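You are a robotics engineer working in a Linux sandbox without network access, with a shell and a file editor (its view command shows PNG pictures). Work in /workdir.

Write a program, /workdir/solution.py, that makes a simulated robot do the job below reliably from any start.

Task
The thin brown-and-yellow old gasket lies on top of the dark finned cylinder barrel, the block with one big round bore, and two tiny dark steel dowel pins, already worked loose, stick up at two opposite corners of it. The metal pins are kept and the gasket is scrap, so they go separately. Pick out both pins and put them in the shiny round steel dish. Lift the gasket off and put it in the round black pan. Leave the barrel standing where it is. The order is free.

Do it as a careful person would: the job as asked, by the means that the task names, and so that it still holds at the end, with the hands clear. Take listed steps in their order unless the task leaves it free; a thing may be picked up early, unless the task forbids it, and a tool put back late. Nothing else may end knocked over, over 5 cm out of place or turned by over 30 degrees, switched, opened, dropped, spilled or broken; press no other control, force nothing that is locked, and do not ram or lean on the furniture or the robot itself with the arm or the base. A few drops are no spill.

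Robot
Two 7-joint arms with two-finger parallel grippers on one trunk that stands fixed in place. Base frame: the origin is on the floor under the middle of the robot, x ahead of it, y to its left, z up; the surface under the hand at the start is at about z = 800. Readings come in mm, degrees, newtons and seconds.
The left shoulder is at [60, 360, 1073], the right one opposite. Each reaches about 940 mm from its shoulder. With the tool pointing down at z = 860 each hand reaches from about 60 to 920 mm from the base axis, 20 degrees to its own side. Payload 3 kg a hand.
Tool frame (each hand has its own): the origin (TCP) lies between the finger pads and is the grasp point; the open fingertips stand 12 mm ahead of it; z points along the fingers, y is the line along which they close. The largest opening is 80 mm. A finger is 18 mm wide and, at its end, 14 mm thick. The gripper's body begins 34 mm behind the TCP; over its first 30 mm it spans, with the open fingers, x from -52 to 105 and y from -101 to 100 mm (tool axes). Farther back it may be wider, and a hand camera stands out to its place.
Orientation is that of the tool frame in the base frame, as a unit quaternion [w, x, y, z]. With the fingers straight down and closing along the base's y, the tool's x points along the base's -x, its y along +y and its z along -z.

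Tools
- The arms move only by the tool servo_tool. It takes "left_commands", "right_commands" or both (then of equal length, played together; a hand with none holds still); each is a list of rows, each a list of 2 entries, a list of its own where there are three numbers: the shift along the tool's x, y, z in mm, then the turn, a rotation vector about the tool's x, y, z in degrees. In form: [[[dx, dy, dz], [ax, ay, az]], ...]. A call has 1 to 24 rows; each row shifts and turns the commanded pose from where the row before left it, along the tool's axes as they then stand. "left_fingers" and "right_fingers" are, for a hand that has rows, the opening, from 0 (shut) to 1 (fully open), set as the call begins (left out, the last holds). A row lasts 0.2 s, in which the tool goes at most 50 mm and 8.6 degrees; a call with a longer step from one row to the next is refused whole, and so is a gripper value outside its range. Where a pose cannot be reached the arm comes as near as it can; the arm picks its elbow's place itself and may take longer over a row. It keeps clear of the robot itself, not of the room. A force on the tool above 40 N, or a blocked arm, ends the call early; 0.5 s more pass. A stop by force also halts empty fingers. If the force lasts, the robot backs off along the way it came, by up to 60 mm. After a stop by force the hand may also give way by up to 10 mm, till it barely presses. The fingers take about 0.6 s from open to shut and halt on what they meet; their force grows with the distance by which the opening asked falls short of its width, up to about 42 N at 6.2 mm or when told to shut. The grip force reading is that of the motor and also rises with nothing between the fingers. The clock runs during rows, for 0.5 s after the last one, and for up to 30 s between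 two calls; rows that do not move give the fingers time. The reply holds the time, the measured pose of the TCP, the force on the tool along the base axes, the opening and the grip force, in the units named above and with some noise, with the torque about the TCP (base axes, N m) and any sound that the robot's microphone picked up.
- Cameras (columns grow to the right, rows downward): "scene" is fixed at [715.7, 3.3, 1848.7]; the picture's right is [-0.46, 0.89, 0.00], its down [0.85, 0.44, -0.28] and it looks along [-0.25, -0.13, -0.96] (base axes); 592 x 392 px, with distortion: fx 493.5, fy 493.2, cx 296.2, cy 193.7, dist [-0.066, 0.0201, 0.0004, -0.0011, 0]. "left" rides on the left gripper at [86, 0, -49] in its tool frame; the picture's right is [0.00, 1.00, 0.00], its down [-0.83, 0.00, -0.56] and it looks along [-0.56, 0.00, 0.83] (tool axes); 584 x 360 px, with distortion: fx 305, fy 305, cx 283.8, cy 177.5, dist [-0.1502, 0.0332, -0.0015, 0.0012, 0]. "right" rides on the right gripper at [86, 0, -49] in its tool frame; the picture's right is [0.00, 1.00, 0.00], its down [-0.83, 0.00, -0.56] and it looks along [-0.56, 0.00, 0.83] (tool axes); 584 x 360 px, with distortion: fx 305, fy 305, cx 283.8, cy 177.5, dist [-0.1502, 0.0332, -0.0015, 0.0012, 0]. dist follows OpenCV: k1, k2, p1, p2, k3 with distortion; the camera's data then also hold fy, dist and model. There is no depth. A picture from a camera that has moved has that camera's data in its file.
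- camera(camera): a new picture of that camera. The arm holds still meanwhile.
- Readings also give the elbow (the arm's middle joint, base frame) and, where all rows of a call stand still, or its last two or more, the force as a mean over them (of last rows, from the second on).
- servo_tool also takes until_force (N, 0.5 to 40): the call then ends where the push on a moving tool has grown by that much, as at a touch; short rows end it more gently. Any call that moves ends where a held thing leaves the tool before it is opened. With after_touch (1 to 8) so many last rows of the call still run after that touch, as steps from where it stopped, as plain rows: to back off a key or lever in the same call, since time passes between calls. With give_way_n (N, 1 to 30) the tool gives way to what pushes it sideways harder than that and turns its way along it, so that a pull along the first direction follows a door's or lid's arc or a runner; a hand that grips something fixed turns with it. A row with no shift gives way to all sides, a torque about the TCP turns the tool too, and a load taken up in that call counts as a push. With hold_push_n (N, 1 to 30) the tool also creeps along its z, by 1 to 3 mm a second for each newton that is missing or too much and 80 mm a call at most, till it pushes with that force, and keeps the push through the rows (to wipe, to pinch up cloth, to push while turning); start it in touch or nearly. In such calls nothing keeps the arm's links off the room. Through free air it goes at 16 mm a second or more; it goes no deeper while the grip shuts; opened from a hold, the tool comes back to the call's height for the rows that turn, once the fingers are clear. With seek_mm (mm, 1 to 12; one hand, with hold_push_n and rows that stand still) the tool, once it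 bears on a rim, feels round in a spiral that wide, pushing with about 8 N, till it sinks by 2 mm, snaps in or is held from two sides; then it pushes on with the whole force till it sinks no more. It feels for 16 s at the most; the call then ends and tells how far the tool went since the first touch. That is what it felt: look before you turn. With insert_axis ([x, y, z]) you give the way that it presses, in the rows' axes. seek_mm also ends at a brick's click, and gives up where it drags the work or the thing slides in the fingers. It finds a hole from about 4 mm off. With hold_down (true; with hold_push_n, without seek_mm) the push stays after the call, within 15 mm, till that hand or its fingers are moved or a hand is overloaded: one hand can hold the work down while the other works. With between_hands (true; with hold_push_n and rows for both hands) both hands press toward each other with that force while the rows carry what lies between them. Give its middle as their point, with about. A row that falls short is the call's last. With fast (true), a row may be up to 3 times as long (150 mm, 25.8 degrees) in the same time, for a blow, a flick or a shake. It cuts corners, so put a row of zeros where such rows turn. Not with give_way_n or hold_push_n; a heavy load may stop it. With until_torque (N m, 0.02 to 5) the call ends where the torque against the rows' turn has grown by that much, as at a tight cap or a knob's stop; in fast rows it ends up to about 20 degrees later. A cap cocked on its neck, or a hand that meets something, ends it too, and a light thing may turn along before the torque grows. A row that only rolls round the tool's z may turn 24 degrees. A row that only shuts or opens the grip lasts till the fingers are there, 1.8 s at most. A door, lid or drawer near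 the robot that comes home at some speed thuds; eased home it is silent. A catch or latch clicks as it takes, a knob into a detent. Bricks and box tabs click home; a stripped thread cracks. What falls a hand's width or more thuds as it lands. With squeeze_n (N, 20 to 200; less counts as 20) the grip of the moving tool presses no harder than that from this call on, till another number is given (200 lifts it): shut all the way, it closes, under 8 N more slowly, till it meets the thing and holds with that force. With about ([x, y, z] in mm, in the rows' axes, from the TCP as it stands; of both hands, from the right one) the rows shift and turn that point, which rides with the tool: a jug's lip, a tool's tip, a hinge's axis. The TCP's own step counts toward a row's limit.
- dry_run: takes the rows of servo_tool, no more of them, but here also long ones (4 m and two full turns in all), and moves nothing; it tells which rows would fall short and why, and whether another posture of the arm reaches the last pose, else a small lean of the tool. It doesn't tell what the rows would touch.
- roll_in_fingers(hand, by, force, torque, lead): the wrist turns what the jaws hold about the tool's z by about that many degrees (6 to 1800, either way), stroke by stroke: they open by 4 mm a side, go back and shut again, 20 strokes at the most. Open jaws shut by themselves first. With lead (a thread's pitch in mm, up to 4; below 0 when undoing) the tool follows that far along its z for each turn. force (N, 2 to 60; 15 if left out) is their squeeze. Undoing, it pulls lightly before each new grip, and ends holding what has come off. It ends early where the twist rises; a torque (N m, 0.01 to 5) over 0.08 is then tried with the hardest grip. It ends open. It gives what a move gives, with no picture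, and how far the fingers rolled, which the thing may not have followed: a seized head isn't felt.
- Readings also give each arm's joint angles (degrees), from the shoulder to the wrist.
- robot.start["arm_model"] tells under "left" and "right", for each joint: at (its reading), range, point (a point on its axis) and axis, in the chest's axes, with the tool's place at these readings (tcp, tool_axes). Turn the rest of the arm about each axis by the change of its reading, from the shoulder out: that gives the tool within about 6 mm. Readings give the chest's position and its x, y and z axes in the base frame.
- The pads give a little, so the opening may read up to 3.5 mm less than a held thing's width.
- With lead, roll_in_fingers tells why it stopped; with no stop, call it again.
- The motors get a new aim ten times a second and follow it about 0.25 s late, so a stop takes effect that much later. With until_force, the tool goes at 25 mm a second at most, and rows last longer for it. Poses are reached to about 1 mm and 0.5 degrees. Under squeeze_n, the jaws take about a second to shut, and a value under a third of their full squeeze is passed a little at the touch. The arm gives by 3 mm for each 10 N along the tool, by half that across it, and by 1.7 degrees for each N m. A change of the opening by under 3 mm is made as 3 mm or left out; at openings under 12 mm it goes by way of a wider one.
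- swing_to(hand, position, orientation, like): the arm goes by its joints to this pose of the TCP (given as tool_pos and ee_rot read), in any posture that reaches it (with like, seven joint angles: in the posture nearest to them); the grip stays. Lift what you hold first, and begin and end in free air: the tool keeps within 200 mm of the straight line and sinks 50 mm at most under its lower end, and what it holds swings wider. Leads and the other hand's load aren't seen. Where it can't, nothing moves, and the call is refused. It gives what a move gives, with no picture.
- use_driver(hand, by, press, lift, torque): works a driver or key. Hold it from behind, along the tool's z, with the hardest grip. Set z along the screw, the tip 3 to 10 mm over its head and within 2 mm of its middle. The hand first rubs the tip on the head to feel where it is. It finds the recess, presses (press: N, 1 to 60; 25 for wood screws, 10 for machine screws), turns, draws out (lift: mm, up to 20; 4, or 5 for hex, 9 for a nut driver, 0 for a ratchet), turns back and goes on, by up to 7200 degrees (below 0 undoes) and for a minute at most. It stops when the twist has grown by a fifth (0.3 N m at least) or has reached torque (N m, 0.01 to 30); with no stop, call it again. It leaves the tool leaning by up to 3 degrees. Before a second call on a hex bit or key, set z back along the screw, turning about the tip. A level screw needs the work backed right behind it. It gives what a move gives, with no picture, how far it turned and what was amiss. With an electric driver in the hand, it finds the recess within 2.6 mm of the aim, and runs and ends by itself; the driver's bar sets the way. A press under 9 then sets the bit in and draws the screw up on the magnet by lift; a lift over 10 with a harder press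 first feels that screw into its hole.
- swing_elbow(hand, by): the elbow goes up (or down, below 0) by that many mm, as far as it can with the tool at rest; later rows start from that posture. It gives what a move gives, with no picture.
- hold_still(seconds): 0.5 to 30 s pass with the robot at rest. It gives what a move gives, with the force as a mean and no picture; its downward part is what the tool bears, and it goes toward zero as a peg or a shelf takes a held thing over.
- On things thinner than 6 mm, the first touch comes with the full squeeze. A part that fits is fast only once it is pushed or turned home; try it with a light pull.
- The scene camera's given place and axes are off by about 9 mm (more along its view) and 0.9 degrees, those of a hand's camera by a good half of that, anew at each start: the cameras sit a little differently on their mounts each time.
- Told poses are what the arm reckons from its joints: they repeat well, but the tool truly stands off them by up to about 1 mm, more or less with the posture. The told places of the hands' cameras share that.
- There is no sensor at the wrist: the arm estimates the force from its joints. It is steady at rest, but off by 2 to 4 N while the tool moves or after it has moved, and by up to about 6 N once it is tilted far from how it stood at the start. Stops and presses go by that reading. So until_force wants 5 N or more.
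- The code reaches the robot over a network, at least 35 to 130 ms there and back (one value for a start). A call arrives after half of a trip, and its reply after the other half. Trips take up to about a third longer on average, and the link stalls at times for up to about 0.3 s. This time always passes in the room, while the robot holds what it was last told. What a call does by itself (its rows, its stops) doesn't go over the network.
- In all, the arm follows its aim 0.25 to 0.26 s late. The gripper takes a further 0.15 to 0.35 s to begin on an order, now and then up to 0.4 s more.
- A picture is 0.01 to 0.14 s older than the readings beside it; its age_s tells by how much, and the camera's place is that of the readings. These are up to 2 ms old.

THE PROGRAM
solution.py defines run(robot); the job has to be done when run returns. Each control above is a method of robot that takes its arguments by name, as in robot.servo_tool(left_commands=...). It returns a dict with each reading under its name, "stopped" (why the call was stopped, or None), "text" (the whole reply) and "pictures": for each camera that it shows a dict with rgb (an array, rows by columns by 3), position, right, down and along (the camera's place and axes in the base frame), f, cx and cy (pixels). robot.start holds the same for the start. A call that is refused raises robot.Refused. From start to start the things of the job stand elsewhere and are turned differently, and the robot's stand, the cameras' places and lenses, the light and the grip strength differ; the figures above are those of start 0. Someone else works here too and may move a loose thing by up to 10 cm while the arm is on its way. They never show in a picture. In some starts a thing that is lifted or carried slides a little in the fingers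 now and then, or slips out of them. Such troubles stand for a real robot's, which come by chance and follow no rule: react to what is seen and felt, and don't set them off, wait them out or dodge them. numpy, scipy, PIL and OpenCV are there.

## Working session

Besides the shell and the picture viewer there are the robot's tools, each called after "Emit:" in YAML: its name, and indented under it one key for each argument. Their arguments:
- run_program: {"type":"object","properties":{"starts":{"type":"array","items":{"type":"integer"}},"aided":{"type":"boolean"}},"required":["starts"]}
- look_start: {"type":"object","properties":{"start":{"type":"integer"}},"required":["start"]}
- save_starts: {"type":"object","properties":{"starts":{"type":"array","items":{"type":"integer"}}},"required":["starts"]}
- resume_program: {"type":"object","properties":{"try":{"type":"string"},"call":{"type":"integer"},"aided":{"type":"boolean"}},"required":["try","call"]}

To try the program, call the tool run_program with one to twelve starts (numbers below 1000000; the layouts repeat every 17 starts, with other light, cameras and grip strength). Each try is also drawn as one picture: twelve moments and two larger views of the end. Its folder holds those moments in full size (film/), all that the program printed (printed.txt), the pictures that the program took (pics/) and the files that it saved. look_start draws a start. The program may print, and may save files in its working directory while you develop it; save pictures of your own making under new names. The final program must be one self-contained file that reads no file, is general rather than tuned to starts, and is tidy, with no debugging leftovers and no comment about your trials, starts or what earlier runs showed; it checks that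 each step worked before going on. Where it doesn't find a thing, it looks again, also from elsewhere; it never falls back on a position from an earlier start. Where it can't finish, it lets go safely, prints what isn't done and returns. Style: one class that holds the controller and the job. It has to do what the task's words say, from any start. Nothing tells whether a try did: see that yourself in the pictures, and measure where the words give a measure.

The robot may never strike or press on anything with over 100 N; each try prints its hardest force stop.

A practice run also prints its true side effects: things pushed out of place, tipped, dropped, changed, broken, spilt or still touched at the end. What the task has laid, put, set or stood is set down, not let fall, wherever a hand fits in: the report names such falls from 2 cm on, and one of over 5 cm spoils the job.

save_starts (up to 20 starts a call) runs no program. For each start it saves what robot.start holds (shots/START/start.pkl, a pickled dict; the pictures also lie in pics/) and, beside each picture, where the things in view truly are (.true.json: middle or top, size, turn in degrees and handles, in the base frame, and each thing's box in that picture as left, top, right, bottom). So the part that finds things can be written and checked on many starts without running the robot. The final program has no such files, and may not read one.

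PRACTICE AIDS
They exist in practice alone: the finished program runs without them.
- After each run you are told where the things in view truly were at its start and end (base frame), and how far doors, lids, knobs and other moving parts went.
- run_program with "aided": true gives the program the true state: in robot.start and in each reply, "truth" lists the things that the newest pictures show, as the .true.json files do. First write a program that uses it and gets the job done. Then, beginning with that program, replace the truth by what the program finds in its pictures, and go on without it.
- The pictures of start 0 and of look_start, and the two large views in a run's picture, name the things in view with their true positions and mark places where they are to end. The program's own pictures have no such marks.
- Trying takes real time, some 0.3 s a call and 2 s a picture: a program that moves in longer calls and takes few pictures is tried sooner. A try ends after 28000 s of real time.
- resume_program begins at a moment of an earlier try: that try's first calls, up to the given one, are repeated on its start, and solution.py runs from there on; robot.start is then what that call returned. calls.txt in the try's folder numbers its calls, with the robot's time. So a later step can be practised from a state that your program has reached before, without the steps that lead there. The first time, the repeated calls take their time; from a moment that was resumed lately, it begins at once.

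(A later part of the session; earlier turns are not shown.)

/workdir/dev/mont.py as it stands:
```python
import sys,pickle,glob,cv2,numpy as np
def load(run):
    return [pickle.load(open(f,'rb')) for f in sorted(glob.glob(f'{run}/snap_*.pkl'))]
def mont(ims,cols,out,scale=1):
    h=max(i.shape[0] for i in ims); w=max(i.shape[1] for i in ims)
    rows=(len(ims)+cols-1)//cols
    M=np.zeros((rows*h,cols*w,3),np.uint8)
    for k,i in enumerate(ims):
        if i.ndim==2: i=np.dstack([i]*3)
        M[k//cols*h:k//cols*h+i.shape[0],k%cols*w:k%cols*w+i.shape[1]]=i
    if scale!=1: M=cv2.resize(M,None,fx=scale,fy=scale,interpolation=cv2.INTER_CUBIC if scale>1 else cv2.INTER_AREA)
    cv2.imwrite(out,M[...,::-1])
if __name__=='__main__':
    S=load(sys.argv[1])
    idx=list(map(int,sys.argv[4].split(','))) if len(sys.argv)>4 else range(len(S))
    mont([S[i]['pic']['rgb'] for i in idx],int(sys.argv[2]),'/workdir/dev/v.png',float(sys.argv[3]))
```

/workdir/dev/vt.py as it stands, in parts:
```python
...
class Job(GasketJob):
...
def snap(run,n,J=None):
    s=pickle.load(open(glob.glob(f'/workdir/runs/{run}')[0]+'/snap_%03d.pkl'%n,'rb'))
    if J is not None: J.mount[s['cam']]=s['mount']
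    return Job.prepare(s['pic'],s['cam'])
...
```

```bash
cd /workdir; cat src/d_look.py src/e_pins.py
```

```text
    # ------------------------------------------------------------------ looking

    def picture(self, hand):
        self.play(hand, [STILL])
        return self.prepare(self.robot.camera(camera=hand)["pictures"][hand], hand)

    def look(self, hand, target, distance, axes, opening=FULL_OPENING):
        """A picture of the target from that distance, or from as near as is safe. None if out of reach."""
        position = np.array(target[:3], float) - axes @ (distance * CAMERA_ALONG + CAMERA_AT)
        while np.min(position[2] + np.vstack([self.body, self.finger_points(FULL_OPENING)]) @ axes[2]) < TRAVEL_HEIGHT:
            position = position - 5 * axes @ CAMERA_ALONG
        return self.picture(hand) if self.travel(hand, (position, axes), opening) else None

    def views(self, hand, target, distance, count=3, first=0):
        """Pictures of the target from different sides. An arm that reaches too few starts afresh from its rest."""
        for afresh in (False, True):
            if afresh:
                self.park(hand)
            pictures = (self.look(hand, target, distance, self.pointing_down(-SIDE[hand] * yaw, pitch))
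                        for yaw, pitch in VIEWS[first:] + VIEWS[:first])
            pictures = list(islice(filter(None, pictures), count))
            if len(pictures) >= (1 if afresh else min(count, 2)):
                return pictures
        raise RuntimeError(f"the {hand} hand cannot look at {np.round(target[:3])}")

    def survey(self):
        """Looks over the table from more and more places until the barrel, the dish and the pan are found."""
        for x, y, distance in SURVEY:
            hand = "left" if y > 0 else "right"
            self.work_with(hand)
            picture, = self.views(hand, (x, y, TABLE), distance, count=1, first=3)
            hints = {name: self.find_vessel(picture, name, (x, y), 380) for name in VESSELS if name not in self.vessels}
            for name, hint in hints.items():
                if hint is not None:
                    self.vessels[name] = hint
                    if not self.see_vessel(hand, name):
                        del self.vessels[name]
            if self.barrel is None and any(self.see_gasket(hand, hint, slack=12)
                                           for hint in self.bore_hints(picture, (x, y), 330)):
                self.barrel = self.gasket
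            if self.barrel is not None and len(self.vessels) == len(VESSELS):
                return
        missing = [name for name in VESSELS if name not in self.vessels] + ["barrel"] * (self.barrel is None)
        raise RuntimeError("not found: the " + " and the ".join(missing))

    def see_vessel(self, hand, name, axes=None):
        """Finds a vessel again near where it was, from farther and farther. Axes keep a loaded hand as it is."""
        for index, distance in enumerate((250, 310, 380)):
            if axes is None:
                picture, = self.views(hand, self.vessels[name], distance, count=1, first=3 + index)
            else:
                picture = self.look(hand, self.vessels[name], distance, axes, opening=None)
            found = None if picture is None else self.find_vessel(picture, name, self.vessels[name], 150)
            if found is not None:
                self.vessels[name] = found
                return True
        return False

    def vessel_stays(self, hand, name):
        """Whether two pictures from where the hand is, a second apart, show a vessel in its known place.

        Where they do not, its new place is sought.
        """
        for pause in (0, 4):
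            self.play(hand, [STILL] * pause)
            known, found = self.vessels[name], self.find_vessel(self.picture(hand), name, self.vessels[name], 110)
            if found is None:
                self.see_vessel(hand, name, self.pose(hand)[1])
                return False
            self.vessels[name] = found
            if np.linalg.norm(found - known) > 5:
                return False
        return True

    def see_gasket(self, hand, near, half=60, slack=0.0):
        """Finds the gasket lying level near a place, at that place's height."""
        for first in (1, 3):
            picture, = self.views(hand, near, 170 + half / 2, count=1, first=first)
            pose, share, _ = self.find_gasket(picture, near, near[2], half, slack)
            if share > 0.55:
                self.gasket = pose
                return True
        return False

    def inspect_barrel(self, hand):
        """Measures the barrel by its gasket, and this hand's camera with it. Gives the pictures."""
        for attempt in range(4):
            pictures = self.views(hand, self.barrel, 160, first=attempt)
            fits = [self.find_gasket(picture, self.barrel, self.barrel[2], 110, slack=12) for picture in pictures]
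            good = [(picture, fit) for picture, fit in zip(pictures, fits) if fit[1] > 0.5]
            if len(good) >= 2:
                mount = self.mount[hand]
                pose, share = self.calibrate(*zip(*good))
                if share > 0.45 and np.linalg.norm(pose[:2] - self.barrel[:2]) < 25:
                    self.barrel = self.gasket = pose
                    return pictures
                self.mount[hand] = mount
            self.barrel = good[-1][1][0] if good else None
            if not good:
                self.survey()
                self.work_with(hand)
        raise RuntimeError("the barrel cannot be measured")

    # ------------------------------------------------------------------ the pins

    def holds_pin(self, hand):
        return 4.5 < self.now[f"{hand}_grip_width"] < PIN_LENGTH + 3

    def untried(self, pins):
        """Those pins at places that have not been gripped in vain twice."""
        return [pin for pin in pins if sum(np.linalg.norm(pin[1] - place) < 8 for place in self.missed) < 2]

    def pins_on_barrel(self, hand):
        pictures, self.standing = self.inspect_barrel(hand), []
        pins = self.find_pins(pictures, self.from_gasket(self.barrel, GASKET_MIDDLE), self.barrel[2], 60)
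        pins = [pin for pin in pins if self.over_barrel(pin[1], 0)]
        self.standing = [foot for score, foot, turn in pins if turn is None and score > 1.5]
        return self.untried(pins)

    def pins_in_dish(self, hand):
        """Where the dish shows pins, from its middle."""
        if not self.see_vessel(hand, "dish"):
            raise RuntimeError("the dish is gone")
        floor = np.append(self.vessels["dish"][:2], TABLE + VESSELS["dish"][3])
        pins = self.find_pins(self.views(hand, floor, 190), floor, floor[2], 62)
        return [foot - floor for score, foot, _ in pins if score > 1.1 and np.linalg.norm(foot - floor) < 62][:2]

    def stray_pin(self, hand, middle, first):
        """A pin on the table or in the pan around a place: hints from a wide view, checked from close by."""
        wide = self.views(hand, np.append(middle[:2], TABLE), 270, count=1, first=first)
        hints = self.untried(self.find_pins(wide, middle, TABLE, 130))
        for _, hint, _ in [pin for pin in hints if pin[0] > 0.8 and self.relief(pin[1]) < TABLE + 8][:3]:
            z = float(self.relief(hint))
            pins = self.untried(self.find_pins(self.views(hand, hint, 190), hint, z, 20))
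            if pins and pins[0][0] > 0.9:
                return pins[0]
        return None

    def next_pin(self, hand):
        """A pin that is not in the dish yet. None where a lost one turns out to lie in the dish."""
        if self.lost_at:
            pin = self.stray_pin(hand, self.lost_at[-1], 3)
            if pin is not None:
                return pin
            seen = self.pins_in_dish(hand)
            if len(seen) > len(self.in_dish):
                self.in_dish = seen
                self.lost_at.pop()
                return None
        pins = self.pins_on_barrel(hand)
        if pins and pins[0][0] > 1.5:
            return pins[0]
        centres = self.lost_at or [self.barrel]
        offsets = [np.zeros(3)] * 2 + [170 * self.level(heading) for heading in range(0, 360, 45)]
        for index, offset in enumerate(offsets):
            for centre in centres:
                try:
                    pin = self.stray_pin(hand, centre[:3] + offset, 2 * index % len(VIEWS))
                except RuntimeError:
                    continue
                if pin is not None:
                    return pin
        if pins and pins[0][0] > 0.9:
            return pins[0]
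        raise RuntimeError("a pin is not to be found")

    def pin_poses(self, hand, foot, turn):
        """Poses at which the fingertips touch down on both sides of a pin, the easiest first."""
        if turn is None:
            yaws = self.yaws(hand, -45 * SIDE[hand], 15)
        else:
            yaws = self.yaws(hand, turn, 180) + self.yaws(hand, turn + 90, 180)
        for pitch in (0, 15, -15, 30, -30, 42):
            for yaw in yaws:
                axes = self.pointing_down(yaw, pitch)
                position = foot - axes @ (-5 * np.sign(pitch), 0, FINGER_TIP)
                position[2] = foot[2] - np.min(self.finger_points(0) @ axes[2])
                yield position, axes

    def pick_pin(self, hand, foot, turn):
        """Takes a pin and lifts it clear. True if the fingers hold it."""
        self.standing = [other for other in self.standing if np.linalg.norm(other - foot) > 8]
        for position, axes in self.pin_poses(hand, foot, turn):
            hover = (position + 28 * UP, axes)
            if (self.has_room((position, axes), PIN_OPENING)
                    and self.reaches(hand, self.way_over(hand, hover) + [(position, axes)])):
                break
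        else:
            return False
        # A standing pin is taken clear of what it stands on; for a lying one the fingertips feel for the surface.
        aim, past = (position + 3.5 * UP, 0) if turn is None else (position, 4)
        if self.travel(hand, hover, PIN_OPENING) and self.lower(hand, aim, past)[1] < 4:
            self.grip(hand, 0)
            if not self.holds_pin(hand):
                self.grip(hand, PIN_OPENING)
        self.follow(hand, [(position + 23 * UP, axes)], 5.0)
        return self.holds_pin(hand)

    def dish_pose(self, hand, avoid):
        """A pose at which the fingertips touch the dish's floor, clear of these places from its middle."""
        floor = np.append(self.vessels["dish"][:2], TABLE + VESSELS["dish"][3])
        outward = self.bearing(hand, floor)
        for pitch in (0, -12, -22, 15):
            axes = self.pointing_down(outward, pitch)
            for along, across in ((-28, 0), (2, 0), (30, 0), (0, 22), (0, -22), (-24, 18), (-24, -18)):
                spot = along * self.level(outward) + across * self.level(outward + 90)
                pose = (floor + spot - axes[:, 2] * FINGER_TIP + UP * 9 * abs(axes[2, 0]), axes)
                beyond = (pose[0] + 8 * self.level(outward), axes)
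                if (all(np.any(np.abs((place - spot) @ axes[:, :2]) > (22, 40)) for place in avoid)
                        and self.has_room(pose, PIN_OPENING) and self.reaches(hand, self.way_over(hand, beyond))):
                    return pose
        raise RuntimeError("no free spot of the dish is in reach")

    def ways_round(self, start, goal):
        """Lists of corners from start to goal, first those that keep off the barrel's openings and the pan."""
        low, high = np.array(BARREL_BOX[0]) - 50, np.array(BARREL_BOX[1]) + 50
        corners = self.from_gasket(self.barrel, (low, (high[0], low[1]), high, (low[0], high[1])))[:, :2]
        u, v = self.to_gasket(self.barrel, start)
        exits = self.from_gasket(self.barrel, ((low[0], v), (high[0], v), (u, low[1]), (u, high[1])))[:, :2]
        detours = [[]] + [[corners[(first + sense * index) % 4] for index in range(count)]
                          for first in range(4) for sense, count in ((1, 1), (1, 2), (-1, 2))]

        def cost(way):
            path = self.points_along(way)
            distance = lambda middle: np.linalg.norm(path - middle[:2], axis=1)
            behind = self.over_barrel(path, 70) & (path[:, 0] > self.barrel[0] + 70)
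            risk = (1 + 3 * behind + 8 * self.over_barrel(path, 30) + 20 * self.over_barrel(path, 0)
                    + 20 * (distance(self.vessels["pan"]) < 100) + 100 * (distance(self.barrel) < RING_RADIUS + 5))
            return risk[1:] @ np.linalg.norm(np.diff(path, axis=0), axis=1)

        return sorted(([start[:2], *exit_, *detour, goal[:2]] for exit_ in [[]] + list(exits[:, None]) for detour in detours),
                      key=cost)

    @staticmethod
    def points_along(way):
        legs = [np.linspace(a, b, int(np.linalg.norm(b - a) / 12) + 2)[1:] for a, b in zip(way, way[1:])]
        return np.vstack([way[0]] + legs)

    def carry_pin(self, hand, pose):
        """Carries the pin low over the table to above the pose. True if it arrived there."""
        position, axes = self.pose(hand)
        rotation = Rotation.from_matrix(axes.T @ pose[1]).as_rotvec()
        hull = np.vstack([self.body, self.finger_points(2 * PIN_RADIUS)])
        for way in self.ways_round(position, pose[0])[:12]:
            path = self.points_along(way)
            turned = [axes @ Rotation.from_rotvec(share * rotation).as_matrix() for share in np.linspace(0, 1, len(path))]
            least = np.array([max(TABLE + 70, 12 - self.gap((np.append(point, 0), turn), hull, 12.0))
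                              for point, turn in zip(path, turned)])
            steps = np.arange(len(path))
            heights = np.max(least - 6.0 * np.abs(steps[:, None] - steps), 1)
            poses = [(np.append(point, z), turn) for point, z, turn in zip(path, heights, turned)]
            if self.reaches(hand, poses[:-1:len(poses) // 23 + 1] + poses[-1:]):
                return self.follow(hand, poses, 14.0)
        return self.travel(hand, (pose[0] + 45 * UP, pose[1]))

    def place_pin(self, hand):
        """Sets the pin down on the dish's floor. False where it leaves the fingers before that."""
        avoid = list(self.in_dish)
        for _ in range(7):
            position, axes = self.dish_pose(hand, avoid)
            if self.carry_pin(hand, (position, axes)) and self.vessel_stays(hand, "dish") and self.holds_pin(hand):
                touched, height = self.lower(hand, position + 3 * UP, 9)
                spot = (position - self.vessels["dish"]) * (1, 1, 0)
                if touched and height < 8 and self.holds_pin(hand):
                    self.grip(hand, PIN_OPENING)
                    self.in_dish.append(spot)
                    self.shift(hand, 45 * UP)
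                    return True
                avoid = self.in_dish + [spot]
            if not self.holds_pin(hand):
                return False
        raise RuntimeError("a pin cannot be set down in the dish")

    def move_pins(self, hand):
        self.work_with(hand)
        for _ in range(14):
            if len(self.in_dish) == 2:
                seen = self.pins_in_dish(hand)
                if len(seen) == 2:
                    return
                self.in_dish, self.lost_at = seen, [self.vessels["dish"]]
            pin = self.next_pin(hand)
            if pin is None:
                continue
            _, foot, turn = pin
            if not self.pick_pin(hand, foot, turn):
                self.missed.append(foot)
                self.park(hand)
                continue
            if foot[2] < self.barrel[2] - 20:
                self.lost_at = sorted(self.lost_at, key=lambda place: np.linalg.norm(place[:2] - foot[:2]))[1:]
            if not self.place_pin(hand):
                self.lost_at.append(self.pose(hand)[0])
        raise RuntimeError("the pins keep getting away")
```

```bash
cd /workdir; cat src/f_gasket.py; cat dev/trace.py dev/vt.py dev/build.sh
```

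```text
    # ------------------------------------------------------------------ the gasket

    def holds_gasket(self, hand):
        """Whether the shut fingers stand apart by the gasket's thickness, in the mean of several readings."""
        widths = []
        for _ in range(3):
            self.play(hand, [STILL])
            widths.append(self.now[f"{hand}_grip_width"])
        return 0.55 < np.mean(widths) < 4

    def grip_pose(self, hand, place, heading):
        """The pose at which the fingers close on both faces of a place, the upper one just over it."""
        axes, slope = self.pointing_ahead(hand, heading, 30), np.radians(30)
        upper_tip = place + 10.5 * self.level(heading) + 3 * UP
        return upper_tip - FINGER_TIP * axes[:, 2] - SIDE[hand] * axes[:, 1] * (17 * np.tan(slope) + 1) / 2, axes

    def slide_needed(self, side, place, heading):
        """How far the gasket has yet to go over that side for the lower finger to stay off the barrel."""
        outward = self.level(self.barrel[3] + side)
        tips = [self.from_gasket(self.gasket, place) + 10.5 * self.level(heading) + width * self.level(heading + 90)
                for width in (-9, 9)]
        return np.max(self.from_gasket(self.barrel, BARREL_BOX) @ outward) - np.min(np.array(tips) @ outward)

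    def gasket_grips(self, hand, side, places):
        """Places and headings to take the gasket by once it overhangs that side, where the hand has room."""
        outward = self.barrel[3] + side
        for askew in (0, -14, 14, -28, 28, -42, 42):
            for place in places[::SIDE[hand]]:
                heading = outward + 180 + askew * SIDE[hand]
                slid = self.from_gasket(self.gasket, place) + self.level(outward) * self.slide_needed(side, place, heading)
                position, axes = self.grip_pose(hand, slid, heading)
                off_bearing = (SIDE[hand] * (heading - self.bearing(hand, position)) + 180) % 360 - 180
                if -70 < off_bearing < 110 and all(self.gap((position - back * self.level(heading), axes), self.body, 8.0) > 5
                                                   for back in (0, 25)):
                    yield place, heading

    def slide_gasket(self, hand, side, place, heading):
        """Drags the gasket under two fingertips until it overhangs enough. Gives the height it was felt at."""
        outward, felt = self.barrel[3] + side, None
        axes = self.pointing_down(self.yaws(hand, outward, 180)[0])
        for _ in range(8):
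            needed = self.slide_needed(side, place, heading)
            if needed < 2:
                return felt
            position = self.from_gasket(self.gasket, -24 * self.level(side)[:2]) + FINGER_TIP * UP
            if not self.travel(hand, (position + 25 * UP, axes), 40.0):
                self.park(hand)
                continue
            if abs(self.lower(hand, position, 7)[1]) < 6:
                count = int(np.ceil(min(needed, 30) / 1.5))
                stroke = [(self.level(outward) @ axes * min(needed + 1, 32) / count).tolist(), [0, 0, 0]]
                self.play(hand, [STILL] * 4 + [stroke] * count, hold_push_n=9)
                felt = self.pose(hand)[0][2] - FINGER_TIP
            self.shift(hand, 40 * UP)
            if not self.see_gasket(hand, self.gasket):
                break
        raise RuntimeError("the gasket does not slide over the barrel's edge")

    def line_up(self, hand, poses):
        """Swings to above the first pose in a posture from which the arm can go through all of them."""
        above = (np.append(poses[0][0][:2], SWING_HEIGHT), poses[0][1])
        return any(self.swing(hand, above, posture) and self.reaches(hand, poses) for posture in AHEAD_POSTURES)

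    def pinch_gasket(self, hand, pose, heading):
        """Reaches round the overhanging edge, shuts and lifts. Lets go where it was, if nothing is felt."""
        position, axes = pose
        before, lifted = (position - 25 * self.level(heading), axes), (position + 45 * UP, axes)
        if not self.line_up(hand, [before, pose, lifted]):
            return False
        if (self.follow(hand, [(before[0] + 40 * UP, axes)], opening=GASKET_OPENING)
                and self.follow(hand, [before], 5.0, until_force=8)):
            self.follow(hand, [pose], 3.0, until_force=6)
            if np.linalg.norm(self.pose(hand)[0] - position) < 6:
                self.grip(hand, 0)
                self.follow(hand, [lifted], 4.0)
                if self.holds_gasket(hand):
                    return True
                self.follow(hand, [pose], 4.0, until_force=6)
                self.grip(hand, GASKET_OPENING)
            self.shift(hand, -25 * self.level(heading), 5.0)
        return False

    def take_gasket(self, hand):
        """Takes the gasket off the barrel. Gives where its middle then is in the tool's frame."""
        sides = [(side, places) for side, places in GASKET_SIDES if next(self.gasket_grips(hand, side, places), None)]
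        if not sides:
            raise RuntimeError("there is no room to take the gasket")
        (side, places), height = sides[0], self.gasket[2]
        for attempt in range(5):
            grips = list(self.gasket_grips(hand, side, places))
            if not grips:
                break
            place, heading = grips[attempt // 2 % len(grips)]
            height = self.slide_gasket(hand, side, place, heading) or height
            spot = np.append(self.from_gasket(self.gasket, place)[:2], height)
            position, axes = self.grip_pose(hand, spot, heading)
            if self.pinch_gasket(hand, (position, axes), heading):
                middle = self.from_gasket(self.gasket, GASKET_MIDDLE) - spot
                return np.array([middle @ axes[:, 0], 0, middle @ self.level(heading) + FINGER_TIP - 10.5])
            self.park(hand)
            if not self.see_gasket(hand, self.gasket):
                break
        raise RuntimeError("the gasket cannot be gripped")

    def laying_poses(self, hand, middle):
        """Poses at which the held gasket's far edge meets the pan's floor near the wall, the easiest first."""
        floor = np.append(self.vessels["pan"][:2], TABLE + VESSELS["pan"][3] + 1)
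        for slope in (54, 62, 70):
            for off_bearing in (40, 25, 55, 10, 70, -5, -20, 85, -35):
                heading = self.bearing(hand, floor) + off_bearing * SIDE[hand]
                axes = self.pointing_ahead(hand, heading, slope)
                pose = (floor + 48 * self.level(heading) - axes @ (middle + (0, 0, GASKET_RADIUS)), axes)
                if self.has_room(pose, FULL_OPENING):
                    yield pose

    def lay_gasket(self, hand, middle):
        """Stands the gasket's far edge in the pan and lets it down over the lower finger."""
        for _ in range(5):
            position = self.pose(hand)[0]
            high = self.barrel[2] + 10 + middle[2] + GASKET_RADIUS
            for pose in self.laying_poses(hand, middle):
                way = [(np.append(position[:2], high), self.pose(hand)[1]), (np.append(pose[0][:2], high), pose[1])]
                if self.reaches(hand, way + [pose, (pose[0] - 15 * pose[1][:, 2], pose[1])]):
                    break
            else:
                pose = next(self.laying_poses(hand, middle), None)
                if pose is None or not self.line_up(hand, [pose]):
                    break
                continue
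            ready = self.follow(hand, way, 16.0) and self.vessel_stays(hand, "pan")
            if not self.holds_gasket(hand):
                return
            if ready:
                self.follow(hand, [(pose[0] + 15 * UP, pose[1])], 5.0, until_force=6)
                self.follow(hand, [pose], 2.0, until_force=5)
                if np.linalg.norm(self.pose(hand)[0] - pose[0]) < 12:
                    for opening in (40.0, FULL_OPENING):
                        self.grip(hand, opening)
                    self.shift(hand, -15 * pose[1][:, 2], 3.0)
                    self.shift(hand, 90 * UP)
                    return
        raise RuntimeError("the gasket cannot be laid in the pan")

    def gasket_in_pan(self, hand):
        if not self.see_vessel(hand, "pan"):
            raise RuntimeError("the pan is gone")
        floor = np.append(self.vessels["pan"][:2], TABLE + VESSELS["pan"][3] + 1)
        return (self.see_gasket(hand, floor, 45, slack=8)
                and np.linalg.norm(self.from_gasket(self.gasket, GASKET_MIDDLE)[:2] - floor[:2]) < 35)

    def move_gasket(self, hand):
        self.work_with(hand)
        self.see_vessel(hand, "pan")
        self.inspect_barrel(hand)
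        self.lay_gasket(hand, self.take_gasket(hand))
        self.park(hand)
        if not self.gasket_in_pan(hand):
            raise RuntimeError("the gasket is not seen in the pan")

    # ------------------------------------------------------------------ the job

    def let_go(self, hand):
        """Sets what the hand may hold down on whatever is under it, and parks the hand."""
        if 0.55 < self.now[f"{hand}_grip_width"] < PIN_LENGTH + 3:
            position, axes = self.pose(hand)
            self.follow(hand, [(np.append(position[:2], TABLE + FINGER_TIP), axes)], 4.0, until_force=6)
            self.shift(hand, 2.5 * UP)
            self.grip(hand, 40.0)
            self.shift(hand, 60 * UP)
        self.park(hand)

    def attempt(self, what, step, *arguments):
        """Does a step. Where it fails, says what is not done."""
        try:
            step(*arguments)
            return True
        except (RuntimeError, self.robot.Refused) as trouble:
            print(f"Not done: {what} ({trouble}).")
            return False

    def run(self):
        if self.attempt("the pins and the gasket are still on the barrel", self.survey):
            dish_is_right = self.vessels["dish"][1] < self.vessels["pan"][1]
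            pin_hand, gasket_hand = ("right", "left") if dish_is_right else ("left", "right")
            if self.attempt("not both pins are in the dish", self.move_pins, pin_hand):
                print("Both pins are in the dish.")
            self.attempt(f"the {pin_hand} hand is not clear", self.let_go, pin_hand)
            if self.standing:
                print("Not done: the gasket is not in the pan (a pin still stands on it).")
            elif self.attempt("the gasket is not in the pan", self.move_gasket, gasket_hand):
                print("The gasket is in the pan.")
        for hand in SIDE:
            self.attempt(f"the {hand} hand is not clear", self.let_go, hand)


def run(robot):
    GasketJob(robot).run()


# ---- dev tracing
import functools, time as _time, traceback as _tb
_LOG = open('log.txt', 'w'); _D = [0]
def _f(a):
    if isinstance(a, dict): return 'pic' if 'rgb' in a else '{}'
    if isinstance(a, np.ndarray): return str(np.round(a, 1).tolist()) if a.size <= 6 else ('z' + str(np.round(a[:, 2], 2).tolist()) if a.shape == (3, 3) else 'arr%d' % len(a))
    if isinstance(a, (list, tuple)): return '(' + ','.join(_f(x) for x in (a if len(a) < 7 else list(a[:3]) + ['..%d' % len(a)] + [a[-1]])) + ')'
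    if isinstance(a, (float, np.floating)): return '%.2f' % a
    return str(a)
def _wrap(name):
    fn = getattr(GasketJob, name)
    @functools.wraps(fn)
    def w(self, *a, **k):
        short = name in ('follow', 'grip', 'reaches', 'find_pins', 'find_gasket', 'find_vessel', 'calibrate', 'picture', 'bore_hints')
        args = ' '.join(_f(x) for x in ((a[0], a[1][-1]) + a[2:] if name in ('follow', 'reaches') else a))
        if not short: _LOG.write('  ' * _D[0] + f'> {name} {args}\n')
        _D[0] += 1; t0 = _time.process_time()
        try: r = fn(self, *a, **k)
        except Exception as e:
            _LOG.write('  ' * _D[0] + f'! {name} {e!r}\n'); _LOG.flush(); raise
        finally: _D[0] -= 1
        ex = ''
        if name in ('follow', 'grip', 'swing'):
            h = a[0]; n = self.now
            ex = f" | t{n['t']} p{n[h+'_tool_pos']} F{n[h+'_contact_force']} w{n[h+'_grip_width']} {(n['stopped'] or '')[31:62]}" + (f" q{[int(x) for x in n[h+'_joint angles']]}" if name != 'grip' else '')
        if name == 'picture':
            self._n = getattr(self, '_n', 0) + 1; ex = ' #%d' % self._n
            import pickle; pickle.dump(dict(pic={k: v for k, v in r.items() if k not in ('grey', 'yellow')}, cam=a[0], mount=self.mount[a[0]], tag=''), open('snap_%03d.pkl' % self._n, 'wb'))
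        if name == 'calibrate': ex = ' mount ' + _f(self.mount[a[0][0]['camera']]); args = ''
        rr = r[:2] if name == 'find_gasket' else r[:4] if name == 'find_pins' else r
        if not (name == 'reaches' and r): _LOG.write('  ' * _D[0] + (f'{name} {args} -> ' if short else f'< {name} ') + _f(rr) + ex + (' cpu%.1f' % (_time.process_time() - t0) if name.startswith('find') else '') + '\n')
        _LOG.flush()
        return r
    setattr(GasketJob, name, w)
for _n in '''follow grip reaches swing lower picture survey see_vessel vessel_stays see_gasket inspect_barrel find_pins find_gasket find_vessel bore_hints calibrate
 pins_on_barrel pins_in_dish stray_pin next_pin pick_pin dish_pose carry_pin place_pin move_pins holds_gasket slide_gasket line_up pinch_gasket take_gasket lay_gasket gasket_in_pan move_gasket let_go'''.split():
    if hasattr(GasketJob, _n): _wrap(_n)
import sys,glob,time,pickle,os; sys.path.insert(0,'/workdir/dev')
from mont import load,mont
src=''.join(open(f).read() for f in sorted(glob.glob('/workdir/src/[a-z]_*.py')))
exec(compile(src,'src','exec'))
class _R: start={}
class Job(GasketJob):
    def __init__(self):
        GasketJob.__init__(self,_R); self.mount['scene']=np.zeros(6)
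def things(s,name):
    t=s['truth']; t=t.get('things',t) if isinstance(t,dict) else t
    return [u for u in t if name in u['name']]
def gtruth(s):
    t=things(s,'gasket')
    if not t: return None
    t=t[0]; a=t['yaw']+90
    p=Job.from_gasket([*t['centre'],a],[-14.6,5.4]); return np.r_[p[:2],t['foot_top_z'][1],a]
def snap(run,n,J=None):
    s=pickle.load(open(glob.glob(f'/workdir/runs/{run}')[0]+'/snap_%03d.pkl'%n,'rb'))
    if J is not None: J.mount[s['cam']]=s['mount']
    return Job.prepare(s['pic'],s['cam'])
def draw(J,p,circles=(),points=()):
    im=np.ascontiguousarray(p['rgb']).copy()
    for c,r,col in circles:
        a=np.linspace(0,6.28,60); x,y,_=J.project(p,np.array(c,float)+r*np.stack([np.cos(a),np.sin(a),0*a],-1))
        for u,v in zip(x,y): cv2.circle(im,(int(round(u)),int(round(v))),1,col,-1)
    for c,col in points:
        x,y,_=J.project(p,np.array([c],float)); cv2.circle(im,(int(x[0]),int(y[0])),12,col,1)
    return im
RUNS=sorted(glob.glob('/workdir/runs/011_*'))+['/workdir/runs/010_start%d'%k for k in (1,7,15)]
np.set_printoptions(precision=1,suppress=True,linewidth=200)
#!/bin/bash
# usage: build.sh [extra dev files]
cd /workdir; cat src/[a-z]_*.py "$@" > solution.py; python3 -m pyflakes solution.py 2>/dev/null; python3 -c "import ast;ast.parse(open('solution.py').read())"; wc -l solution.py
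```

```bash
cd /workdir; grep -n "left the" runs/019_start35/log.txt | cut -c1-100; sed -n '/> pick_pin/,$p' runs/019_start35/log.txt | cut -c1-220 | head -130
```

```text
104:      follow right ([498.0, -412.2, 870.0],z[0.0, -0.0, -1.0]) 14.00 -> False | t90.1 p[499.7, 5
  > pick_pin right [594.7, -80.3, 889.8] None
    follow right ([594.7, -80.3, 930.5],z[0.0, 0.0, -1.0]) -> True | t38.1 p[594.9, -79.7, 930.0] F[0.5, -1.8, 0.9] w26.2  q[16, 19, 11, 114, -5, 46, 1]
    > lower right [594.7, -80.3, 906.0] 0
      follow right ([594.7, -80.3, 911.0],z[-0.0, -0.0, -1.0]) 5.00 -> True | t39.4 p[595.1, -80.7, 911.2] F[1.7, -2.3, 1.1] w26.2  q[16, 21, 11, 115, -6, 44, 1]
      follow right ([594.7, -80.3, 906.0],z[-0.0, -0.0, -1.0]) 1.50 -> True | t40.8 p[594.8, -80.8, 906.0] F[1.5, -1.6, 1.6] w26.2  q[16, 22, 11, 115, -6, 43, 1]
    < lower (False,0.01)
    grip right 0 -> None | t43.1 p[594.7, -80.8, 906.1] F[1.3, -1.5, 1.4] w7.6 
    follow right ([594.7, -80.3, 925.5],z[0.0, 0.0, -1.0]) 5.00 -> True | t44.4 p[594.3, -79.5, 924.9] F[1.0, -1.0, -0.7] w7.6  q[16, 20, 11, 114, -5, 45, 1]
  < pick_pin True
  > place_pin right
    > dish_pose right ()
    < dish_pose ([466.2, -410.5, 826.7],z[0.0, -0.0, -1.0])
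    > carry_pin right ([466.2, -410.5, 826.7],z[0.0, -0.0, -1.0])
      follow right ([466.2, -410.5, 870.0],z[0.0, -0.0, -1.0]) 14.00 -> True | t52.0 p[466.6, -411.6, 870.0] F[1.1, -0.3, 0.0] w7.3  q[-2, 0, -4, 154, 0, 24, 0]
    < carry_pin True
    > vessel_stays right dish
      picture right -> pic #9
      find_vessel pic dish [494.0, -414.0, 841.0] 110 -> [496.0, -412.0, 841.0] cpu0.0
      picture right -> pic #10
      find_vessel pic dish [496.0, -412.0, 841.0] 110 -> [496.0, -412.0, 841.0] cpu0.0
    < vessel_stays True
    > lower right [466.2, -410.5, 829.7] 9
      follow right ([466.2, -410.5, 834.7],z[0.0, -0.0, -1.0]) 5.00 -> True | t57.1 p[466.9, -410.1, 834.4] F[1.0, -1.3, 0.7] w7.3  q[-2, 6, -4, 154, 1, 18, 0]
      follow right ([466.2, -410.5, 820.7],z[0.0, -0.0, -1.0]) 1.50 -> False | t58.5 p[466.3, -410.1, 830.9] F[1.0, -1.8, -0.2] w7.3 the force on the tool changed b q[-2, 7, -4, 154, 1, 18, -1]
      follow right ([466.3, -410.1, 833.4],z[0.0, -0.0, -1.0]) 15.00 -> True | t59.3 p[466.2, -410.7, 833.3] F[0.9, -1.8, -0.8] w7.3  q[-2, 6, -4, 154, 1, 18, 0]
    < lower (True,1.20)
    grip right 26.00 -> None | t61.0 p[466.2, -410.6, 833.3] F[0.7, -1.9, -0.7] w26.5 
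    follow right ([466.2, -410.6, 878.3],z[0.0, -0.0, -1.0]) 15.00 -> True | t62.2 p[466.3, -410.8, 878.6] F[1.5, -0.8, -0.3] w26.5  q[-2, -1, -4, 154, 0, 26, 0]
  < place_pin True
  > next_pin right
    > pins_on_barrel right
      > inspect_barrel right
        follow right ([597.3, -71.5, 968.5],z[-0.24, 0.29, -0.93]) -> True | t65.7 p[596.7, -71.0, 968.5] F[3.1, -1.9, 1.0] w79.9  q[13, 20, 10, 106, 19, 61, 62]
        picture right -> pic #11
        follow right ([575.7, -50.4, 973.1],z[0.0, 0.0, -1.0]) -> True | t69.3 p[575.4, -50.3, 973.3] F[0.4, -2.5, 0.0] w79.9  q[18, 15, 12, 113, -3, 51, 33]
        picture right -> pic #12
        follow right ([579.0, -54.3, 973.1],z[0.0, 0.0, -1.0]) -> True | t73.5 p[579.1, -54.6, 973.5] F[0.7, 0.5, 0.4] w79.9  q[9, 16, 21, 113, -8, 52, -44]
        picture right -> pic #13
        find_gasket pic [579.6, -50.4, 889.8, 0.4] 889.79 110 -> ([579.6, -50.2, 889.7, 0.3],0.94) cpu0.1
        find_gasket pic [579.6, -50.4, 889.8, 0.4] 889.79 110 -> ([579.6, -50.2, 889.9, 0.4],0.93) cpu0.1
        find_gasket pic [579.6, -50.4, 889.8, 0.4] 889.79 110 -> ([579.6, -50.5, 889.9, 0.3],0.88) cpu0.1
        calibrate  -> ([579.7, -50.2, 889.3, 0.4],0.92) mount [0.2, 3.2, 0.3, 0.3, -0.0, 0.0]
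      < inspect_barrel (pic,pic,pic)
      find_pins (pic,pic,pic) [591.2, -51.6, 889.3] 889.28 60 -> ((2.58,[564.7, -20.1, 889.3],None),(1.15,[621.7, -84.6, 889.3],0),(1.01,[620.2, -16.1, 889.3],0),(0.70,[609.2, -95.1, 889.3],60)) cpu1.3
    < pins_on_barrel ((2.58,[564.7, -20.1, 889.3],None),(1.15,[621.7, -84.6, 889.3],0),(1.01,[620.2, -16.1, 889.3],0),..8,(0.55,[551.2, -54.1, 889.3],None))
  < next_pin (2.58,[564.7, -20.1, 889.3],None)
  > pick_pin right [564.7, -20.1, 889.3] None
    follow right ([564.7, -20.1, 930.0],z[0.0, 0.0, -1.0]) -> True | t80.7 p[564.7, -19.5, 930.5] F[-0.1, -1.6, 0.7] w25.9  q[19, 20, 15, 113, -7, 46, 8]
    > lower right [564.7, -20.1, 905.5] 0
      follow right ([564.7, -20.1, 910.5],z[0.0, -0.0, -1.0]) 5.00 -> True | t82.3 p[564.8, -20.6, 909.7] F[0.0, -2.2, 1.4] w25.9  q[19, 22, 14, 114, -8, 44, 9]
      follow right ([564.7, -20.1, 905.5],z[0.0, -0.0, -1.0]) 1.50 -> True | t83.4 p[564.8, -20.5, 906.2] F[0.4, -2.2, 1.4] w25.9  q[19, 23, 14, 114, -8, 44, 9]
    < lower (False,0.72)
    grip right 0 -> None | t85.7 p[564.8, -20.5, 906.3] F[0.2, -2.1, 1.4] w7.6 
    follow right ([564.7, -20.1, 925.0],z[0.0, 0.0, -1.0]) 5.00 -> True | t87.1 p[564.5, -19.9, 924.5] F[0.6, -1.6, -0.4] w7.6  q[19, 21, 15, 113, -7, 46, 8]
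  < pick_pin True
  > place_pin right
    > dish_pose right ([-29.8, 1.5, -0.0])
    < dish_pose ([498.0, -412.2, 826.7],z[0.0, -0.0, -1.0])
    > carry_pin right ([498.0, -412.2, 826.7],z[0.0, -0.0, -1.0])
      follow right ([498.0, -412.2, 870.0],z[0.0, -0.0, -1.0]) 14.00 -> False | t90.1 p[499.7, 52.0, 871.2] F[1.1, -1.2, 1.1] w0.8  the held thing left the tool;  q[29, 25, 14, 116, -10, 39, 28]
    < carry_pin False
  < place_pin False
  > next_pin right
    > stray_pin right [499.7, 52.0, 871.2] 3
      follow right ([484.6, 41.4, 985.4],z[-0.21, -0.15, -0.97]) -> True | t91.9 p[484.3, 41.6, 985.3] F[1.2, -0.8, 0.3] w79.4  q[25, 20, 19, 102, -4, 72, 11]
      picture right -> pic #14
      find_pins (pic) [499.7, 52.0, 871.2] 800.00 130 -> ((1.77,[519.7, -1.0, 800.0],90),(0.54,[516.7, 171.5, 800.0],None),(0.44,[629.2, 13.0, 800.0],90),(0.43,[578.2, 74.5, 800.0],60)) cpu0.9
      follow right ([529.9, -13.2, 932.5],z[-0.24, 0.29, -0.93]) -> True | t96.9 p[530.1, -13.3, 932.7] F[2.0, 0.7, 1.6] w79.4  q[21, 18, 10, 116, 23, 51, 65]
      picture right -> pic #15
      follow right ([484.8, -1.0, 928.8],z[0.0, 0.0, -1.0]) -> True | t100.5 p[484.8, -0.7, 928.6] F[2.2, -2.4, 1.3] w79.4  q[27, 12, 12, 125, -3, 42, 42]
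      picture right -> pic #16
      follow right ([513.6, -35.4, 928.8],z[0.0, 0.0, -1.0]) -> True | t104.7 p[513.8, -35.3, 928.4] F[0.6, -0.7, 0.0] w79.4  q[16, 13, 19, 124, -6, 42, -39]
      picture right -> pic #17
      find_pins (pic,pic,pic) [519.7, -1.0, 800.0] 800.00 20 -> ((1.13,[519.2, 0.5, 800.0],90)) cpu0.2
    < stray_pin (1.13,[519.2, 0.5, 800.0],90)
  < next_pin (1.13,[519.2, 0.5, 800.0],90)
  > pick_pin right [519.2, 0.5, 800.0] 90
  < pick_pin False
  follow right ([420.0, -470.0, 1150.0],z[0.0, 0.0, -1.0]) -> True | t109.7 p[420.4, -470.8, 1151.2] F[1.6, -2.0, 0.8] w79.4  q[-10, -33, -5, 138, -3, 74, -34]
  > next_pin right
    > stray_pin right [499.7, 52.0, 871.2] 3
      follow right ([484.6, 41.4, 985.4],z[-0.21, -0.15, -0.97]) -> True | t113.7 p[485.1, 42.2, 984.4] F[0.4, -1.6, 0.8] w79.4  q[17, 22, 28, 102, -8, 73, 14]
      picture right -> pic #18
      find_pins (pic) [499.7, 52.0, 871.2] 800.00 130 -> ((1.88,[519.7, -1.0, 800.0],90),(0.48,[522.7, 25.5, 800.0],None),(0.44,[515.2, -27.5, 800.0],135),(0.42,[618.2, 12.0, 800.0],15)) cpu1.0
      follow right ([529.9, -13.2, 932.5],z[-0.24, 0.29, -0.93]) -> True | t118.8 p[529.7, -13.7, 932.2] F[0.8, -1.2, 1.7] w79.4  q[10, 19, 21, 116, 19, 50, 68]
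      picture right -> pic #19
      follow right ([484.8, -1.0, 928.8],z[0.0, 0.0, -1.0]) -> True | t122.4 p[484.5, -0.7, 929.2] F[2.4, -1.1, 0.3] w79.4  q[17, 13, 23, 125, -7, 42, 45]
      picture right -> pic #20
      follow right ([513.6, -35.4, 928.8],z[0.0, 0.0, -1.0]) -> True | t126.6 p[513.7, -35.3, 929.4] F[-0.4, -0.5, 1.3] w79.4  q[5, 14, 30, 124, -11, 43, -36]
      picture right -> pic #21
      find_pins (pic,pic,pic) [519.7, -1.0, 800.0] 800.00 20 -> ((1.19,[519.7, 0.0, 800.0],90)) cpu0.2
    < stray_pin (1.19,[519.7, 0.0, 800.0],90)
  < next_pin (1.19,[519.7, 0.0, 800.0],90)
  > pick_pin right [519.7, 0.0, 800.0] 90
  < pick_pin False
  follow right ([420.0, -470.0, 1150.0],z[0.0, 0.0, -1.0]) -> True | t131.6 p[420.8, -470.7, 1149.6] F[0.6, -1.4, 0.3] w79.4  q[-23, -33, 5, 139, 3, 73, -39]
  > next_pin right
    > stray_pin right [499.7, 52.0, 871.2] 3
      follow right ([484.6, 41.4, 985.4],z[-0.21, -0.15, -0.97]) -> True | t135.7 p[483.4, 41.9, 985.8] F[1.0, -0.4, 0.7] w79.4  q[4, 25, 43, 102, -14, 74, 18]
      picture right -> pic #22
      find_pins (pic) [499.7, 52.0, 871.2] 800.00 130 -> ((1.87,[519.7, -1.0, 800.0],90),(0.49,[522.7, 26.0, 800.0],None),(0.47,[614.2, 11.5, 800.0],None),(0.43,[528.2, -44.5, 800.0],120)) cpu1.0
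    < stray_pin None
    > pins_in_dish right
      > see_vessel right dish
        follow right ([486.3, -418.8, 1007.5],z[-0.21, -0.15, -0.97]) -> True | t140.9 p[488.2, -419.3, 1006.3] F[0.1, 0.6, 0.2] w79.4  q[-25, -9, 20, 136, -7, 63, -36]
        picture right -> pic #23
        find_vessel pic dish [496.0, -412.0, 841.0] 150 -> [496.0, -412.0, 841.0] cpu0.0
      < see_vessel True
      follow right ([508.3, -426.6, 931.8],z[-0.24, 0.29, -0.93]) -> True | t145.1 p[508.2, -426.4, 931.7] F[2.1, -1.8, 1.4] w79.4  q[-28, 5, 15, 132, 13, 60, 28]
      picture right -> pic #24
      follow right ([469.5, -412.0, 930.4],z[0.0, 0.0, -1.0]) -> True | t148.7 p[469.8, -412.5, 931.1] F[2.0, -2.1, -0.7] w79.4  q[-29, -10, 23, 152, 6, 36, -11]
      picture right -> pic #25
      follow right ([491.4, -438.1, 930.4],z[0.0, 0.0, -1.0]) -> True | t152.8 p[491.1, -437.4, 929.4] F[0.8, -0.8, 0.4] w79.4  q[-23, -5, 13, 148, 1, 36, -91]
      picture right -> pic #26
      find_pins (pic,pic,pic) [496.0, -412.0, 814.0] 814.00 62 -> ((1.82,[466.5, -410.5, 814.0],None),(0.32,[546.5, -383.5, 814.0],90)) cpu1.3
    < pins_in_dish ([-29.5, 1.5, 0.0])
    > pins_on_barrel right
      > inspect_barrel right
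        follow right ([597.3, -71.3, 968.0],z[-0.24, 0.29, -0.93]) -> True | t159.5 p[597.0, -71.8, 969.7] F[1.6, -1.3, -0.7] w79.4  q[0, 22, 25, 106, 13, 59, 66]
        picture right -> pic #27
        follow right ([575.7, -50.2, 972.6],z[0.0, 0.0, -1.0]) -> True | t163.1 p[576.1, -50.7, 972.3] F[1.2, -0.2, 0.6] w79.4  q[5, 17, 27, 113, -9, 51, 37]
        picture right -> pic #28
        follow right ([579.0, -54.1, 972.6],z[0.0, 0.0, -1.0]) -> True | t167.2 p[578.9, -54.3, 972.5] F[1.2, -1.0, -0.4] w79.4  q[-6, 19, 39, 113, -15, 52, -38]
        picture right -> pic #29
        find_gasket pic [579.7, -50.2, 889.3, 0.4] 889.28 110 -> ([579.7, -50.0, 889.3, 0.3],0.95) cpu0.1
        find_gasket pic [579.7, -50.2, 889.3, 0.4] 889.28 110 -> ([580.0, -50.2, 889.5, 0.4],0.92) cpu0.1
        find_gasket pic [579.7, -50.2, 889.3, 0.4] 889.28 110 -> ([579.8, -50.2, 889.7, 0.3],0.90) cpu0.1
        calibrate  -> ([579.8, -50.2, 890.1, 0.3],0.93) mount [0.2, 3.5, -0.3, 0.3, -0.0, 0.1]
      < inspect_barrel (pic,pic,pic)
      find_pins (pic,pic,pic) [591.3, -51.7, 890.1] 890.09 60 -> ((1.19,[622.3, -84.7, 890.1],0),(1.00,[620.3, -15.7, 890.1],0),(0.74,[608.8, -95.2, 890.1],60),(0.64,[594.3, -93.7, 890.1],105)) cpu1.2
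```

```bash
cd /workdir; ls runs/019_start35 | head -20; ls runs/019_start35/film; cat runs/019_start35/printed.txt
```

```text
calls.txt
film
film.png
log.txt
pics
printed.txt
snap_001.pkl
snap_002.pkl
snap_003.pkl
snap_004.pkl
snap_005.pkl
snap_006.pkl
snap_007.pkl
snap_008.pkl
snap_009.pkl
snap_010.pkl
snap_011.pkl
snap_012.pkl
snap_013.pkl
snap_014.pkl
00_0s.png
01_50s.png
02_97s.png
03_168s.png
04_269s.png
05_415s.png
06_681s.png
07_841s.png
08_1040s.png
09_1281s.png
10_1581s.png
11_1923s.png
Not done: not both pins are in the dish (a pin is not to be found).
The gasket is in the pan.
```

```bash
cd /workdir; cat > /tmp/a.py <<'E'
exec(open('/workdir/dev/vt.py').read())
J=Job()
ims=[snap('019_start35',n)['rgb'] for n in (14,15,16,17)]
mont(ims,2,'v.png',1.4)
E
python3 /tmp/a.py; ls
```

```text
dev
pics
runs
shots
solution.py
src
start0
v.png
```

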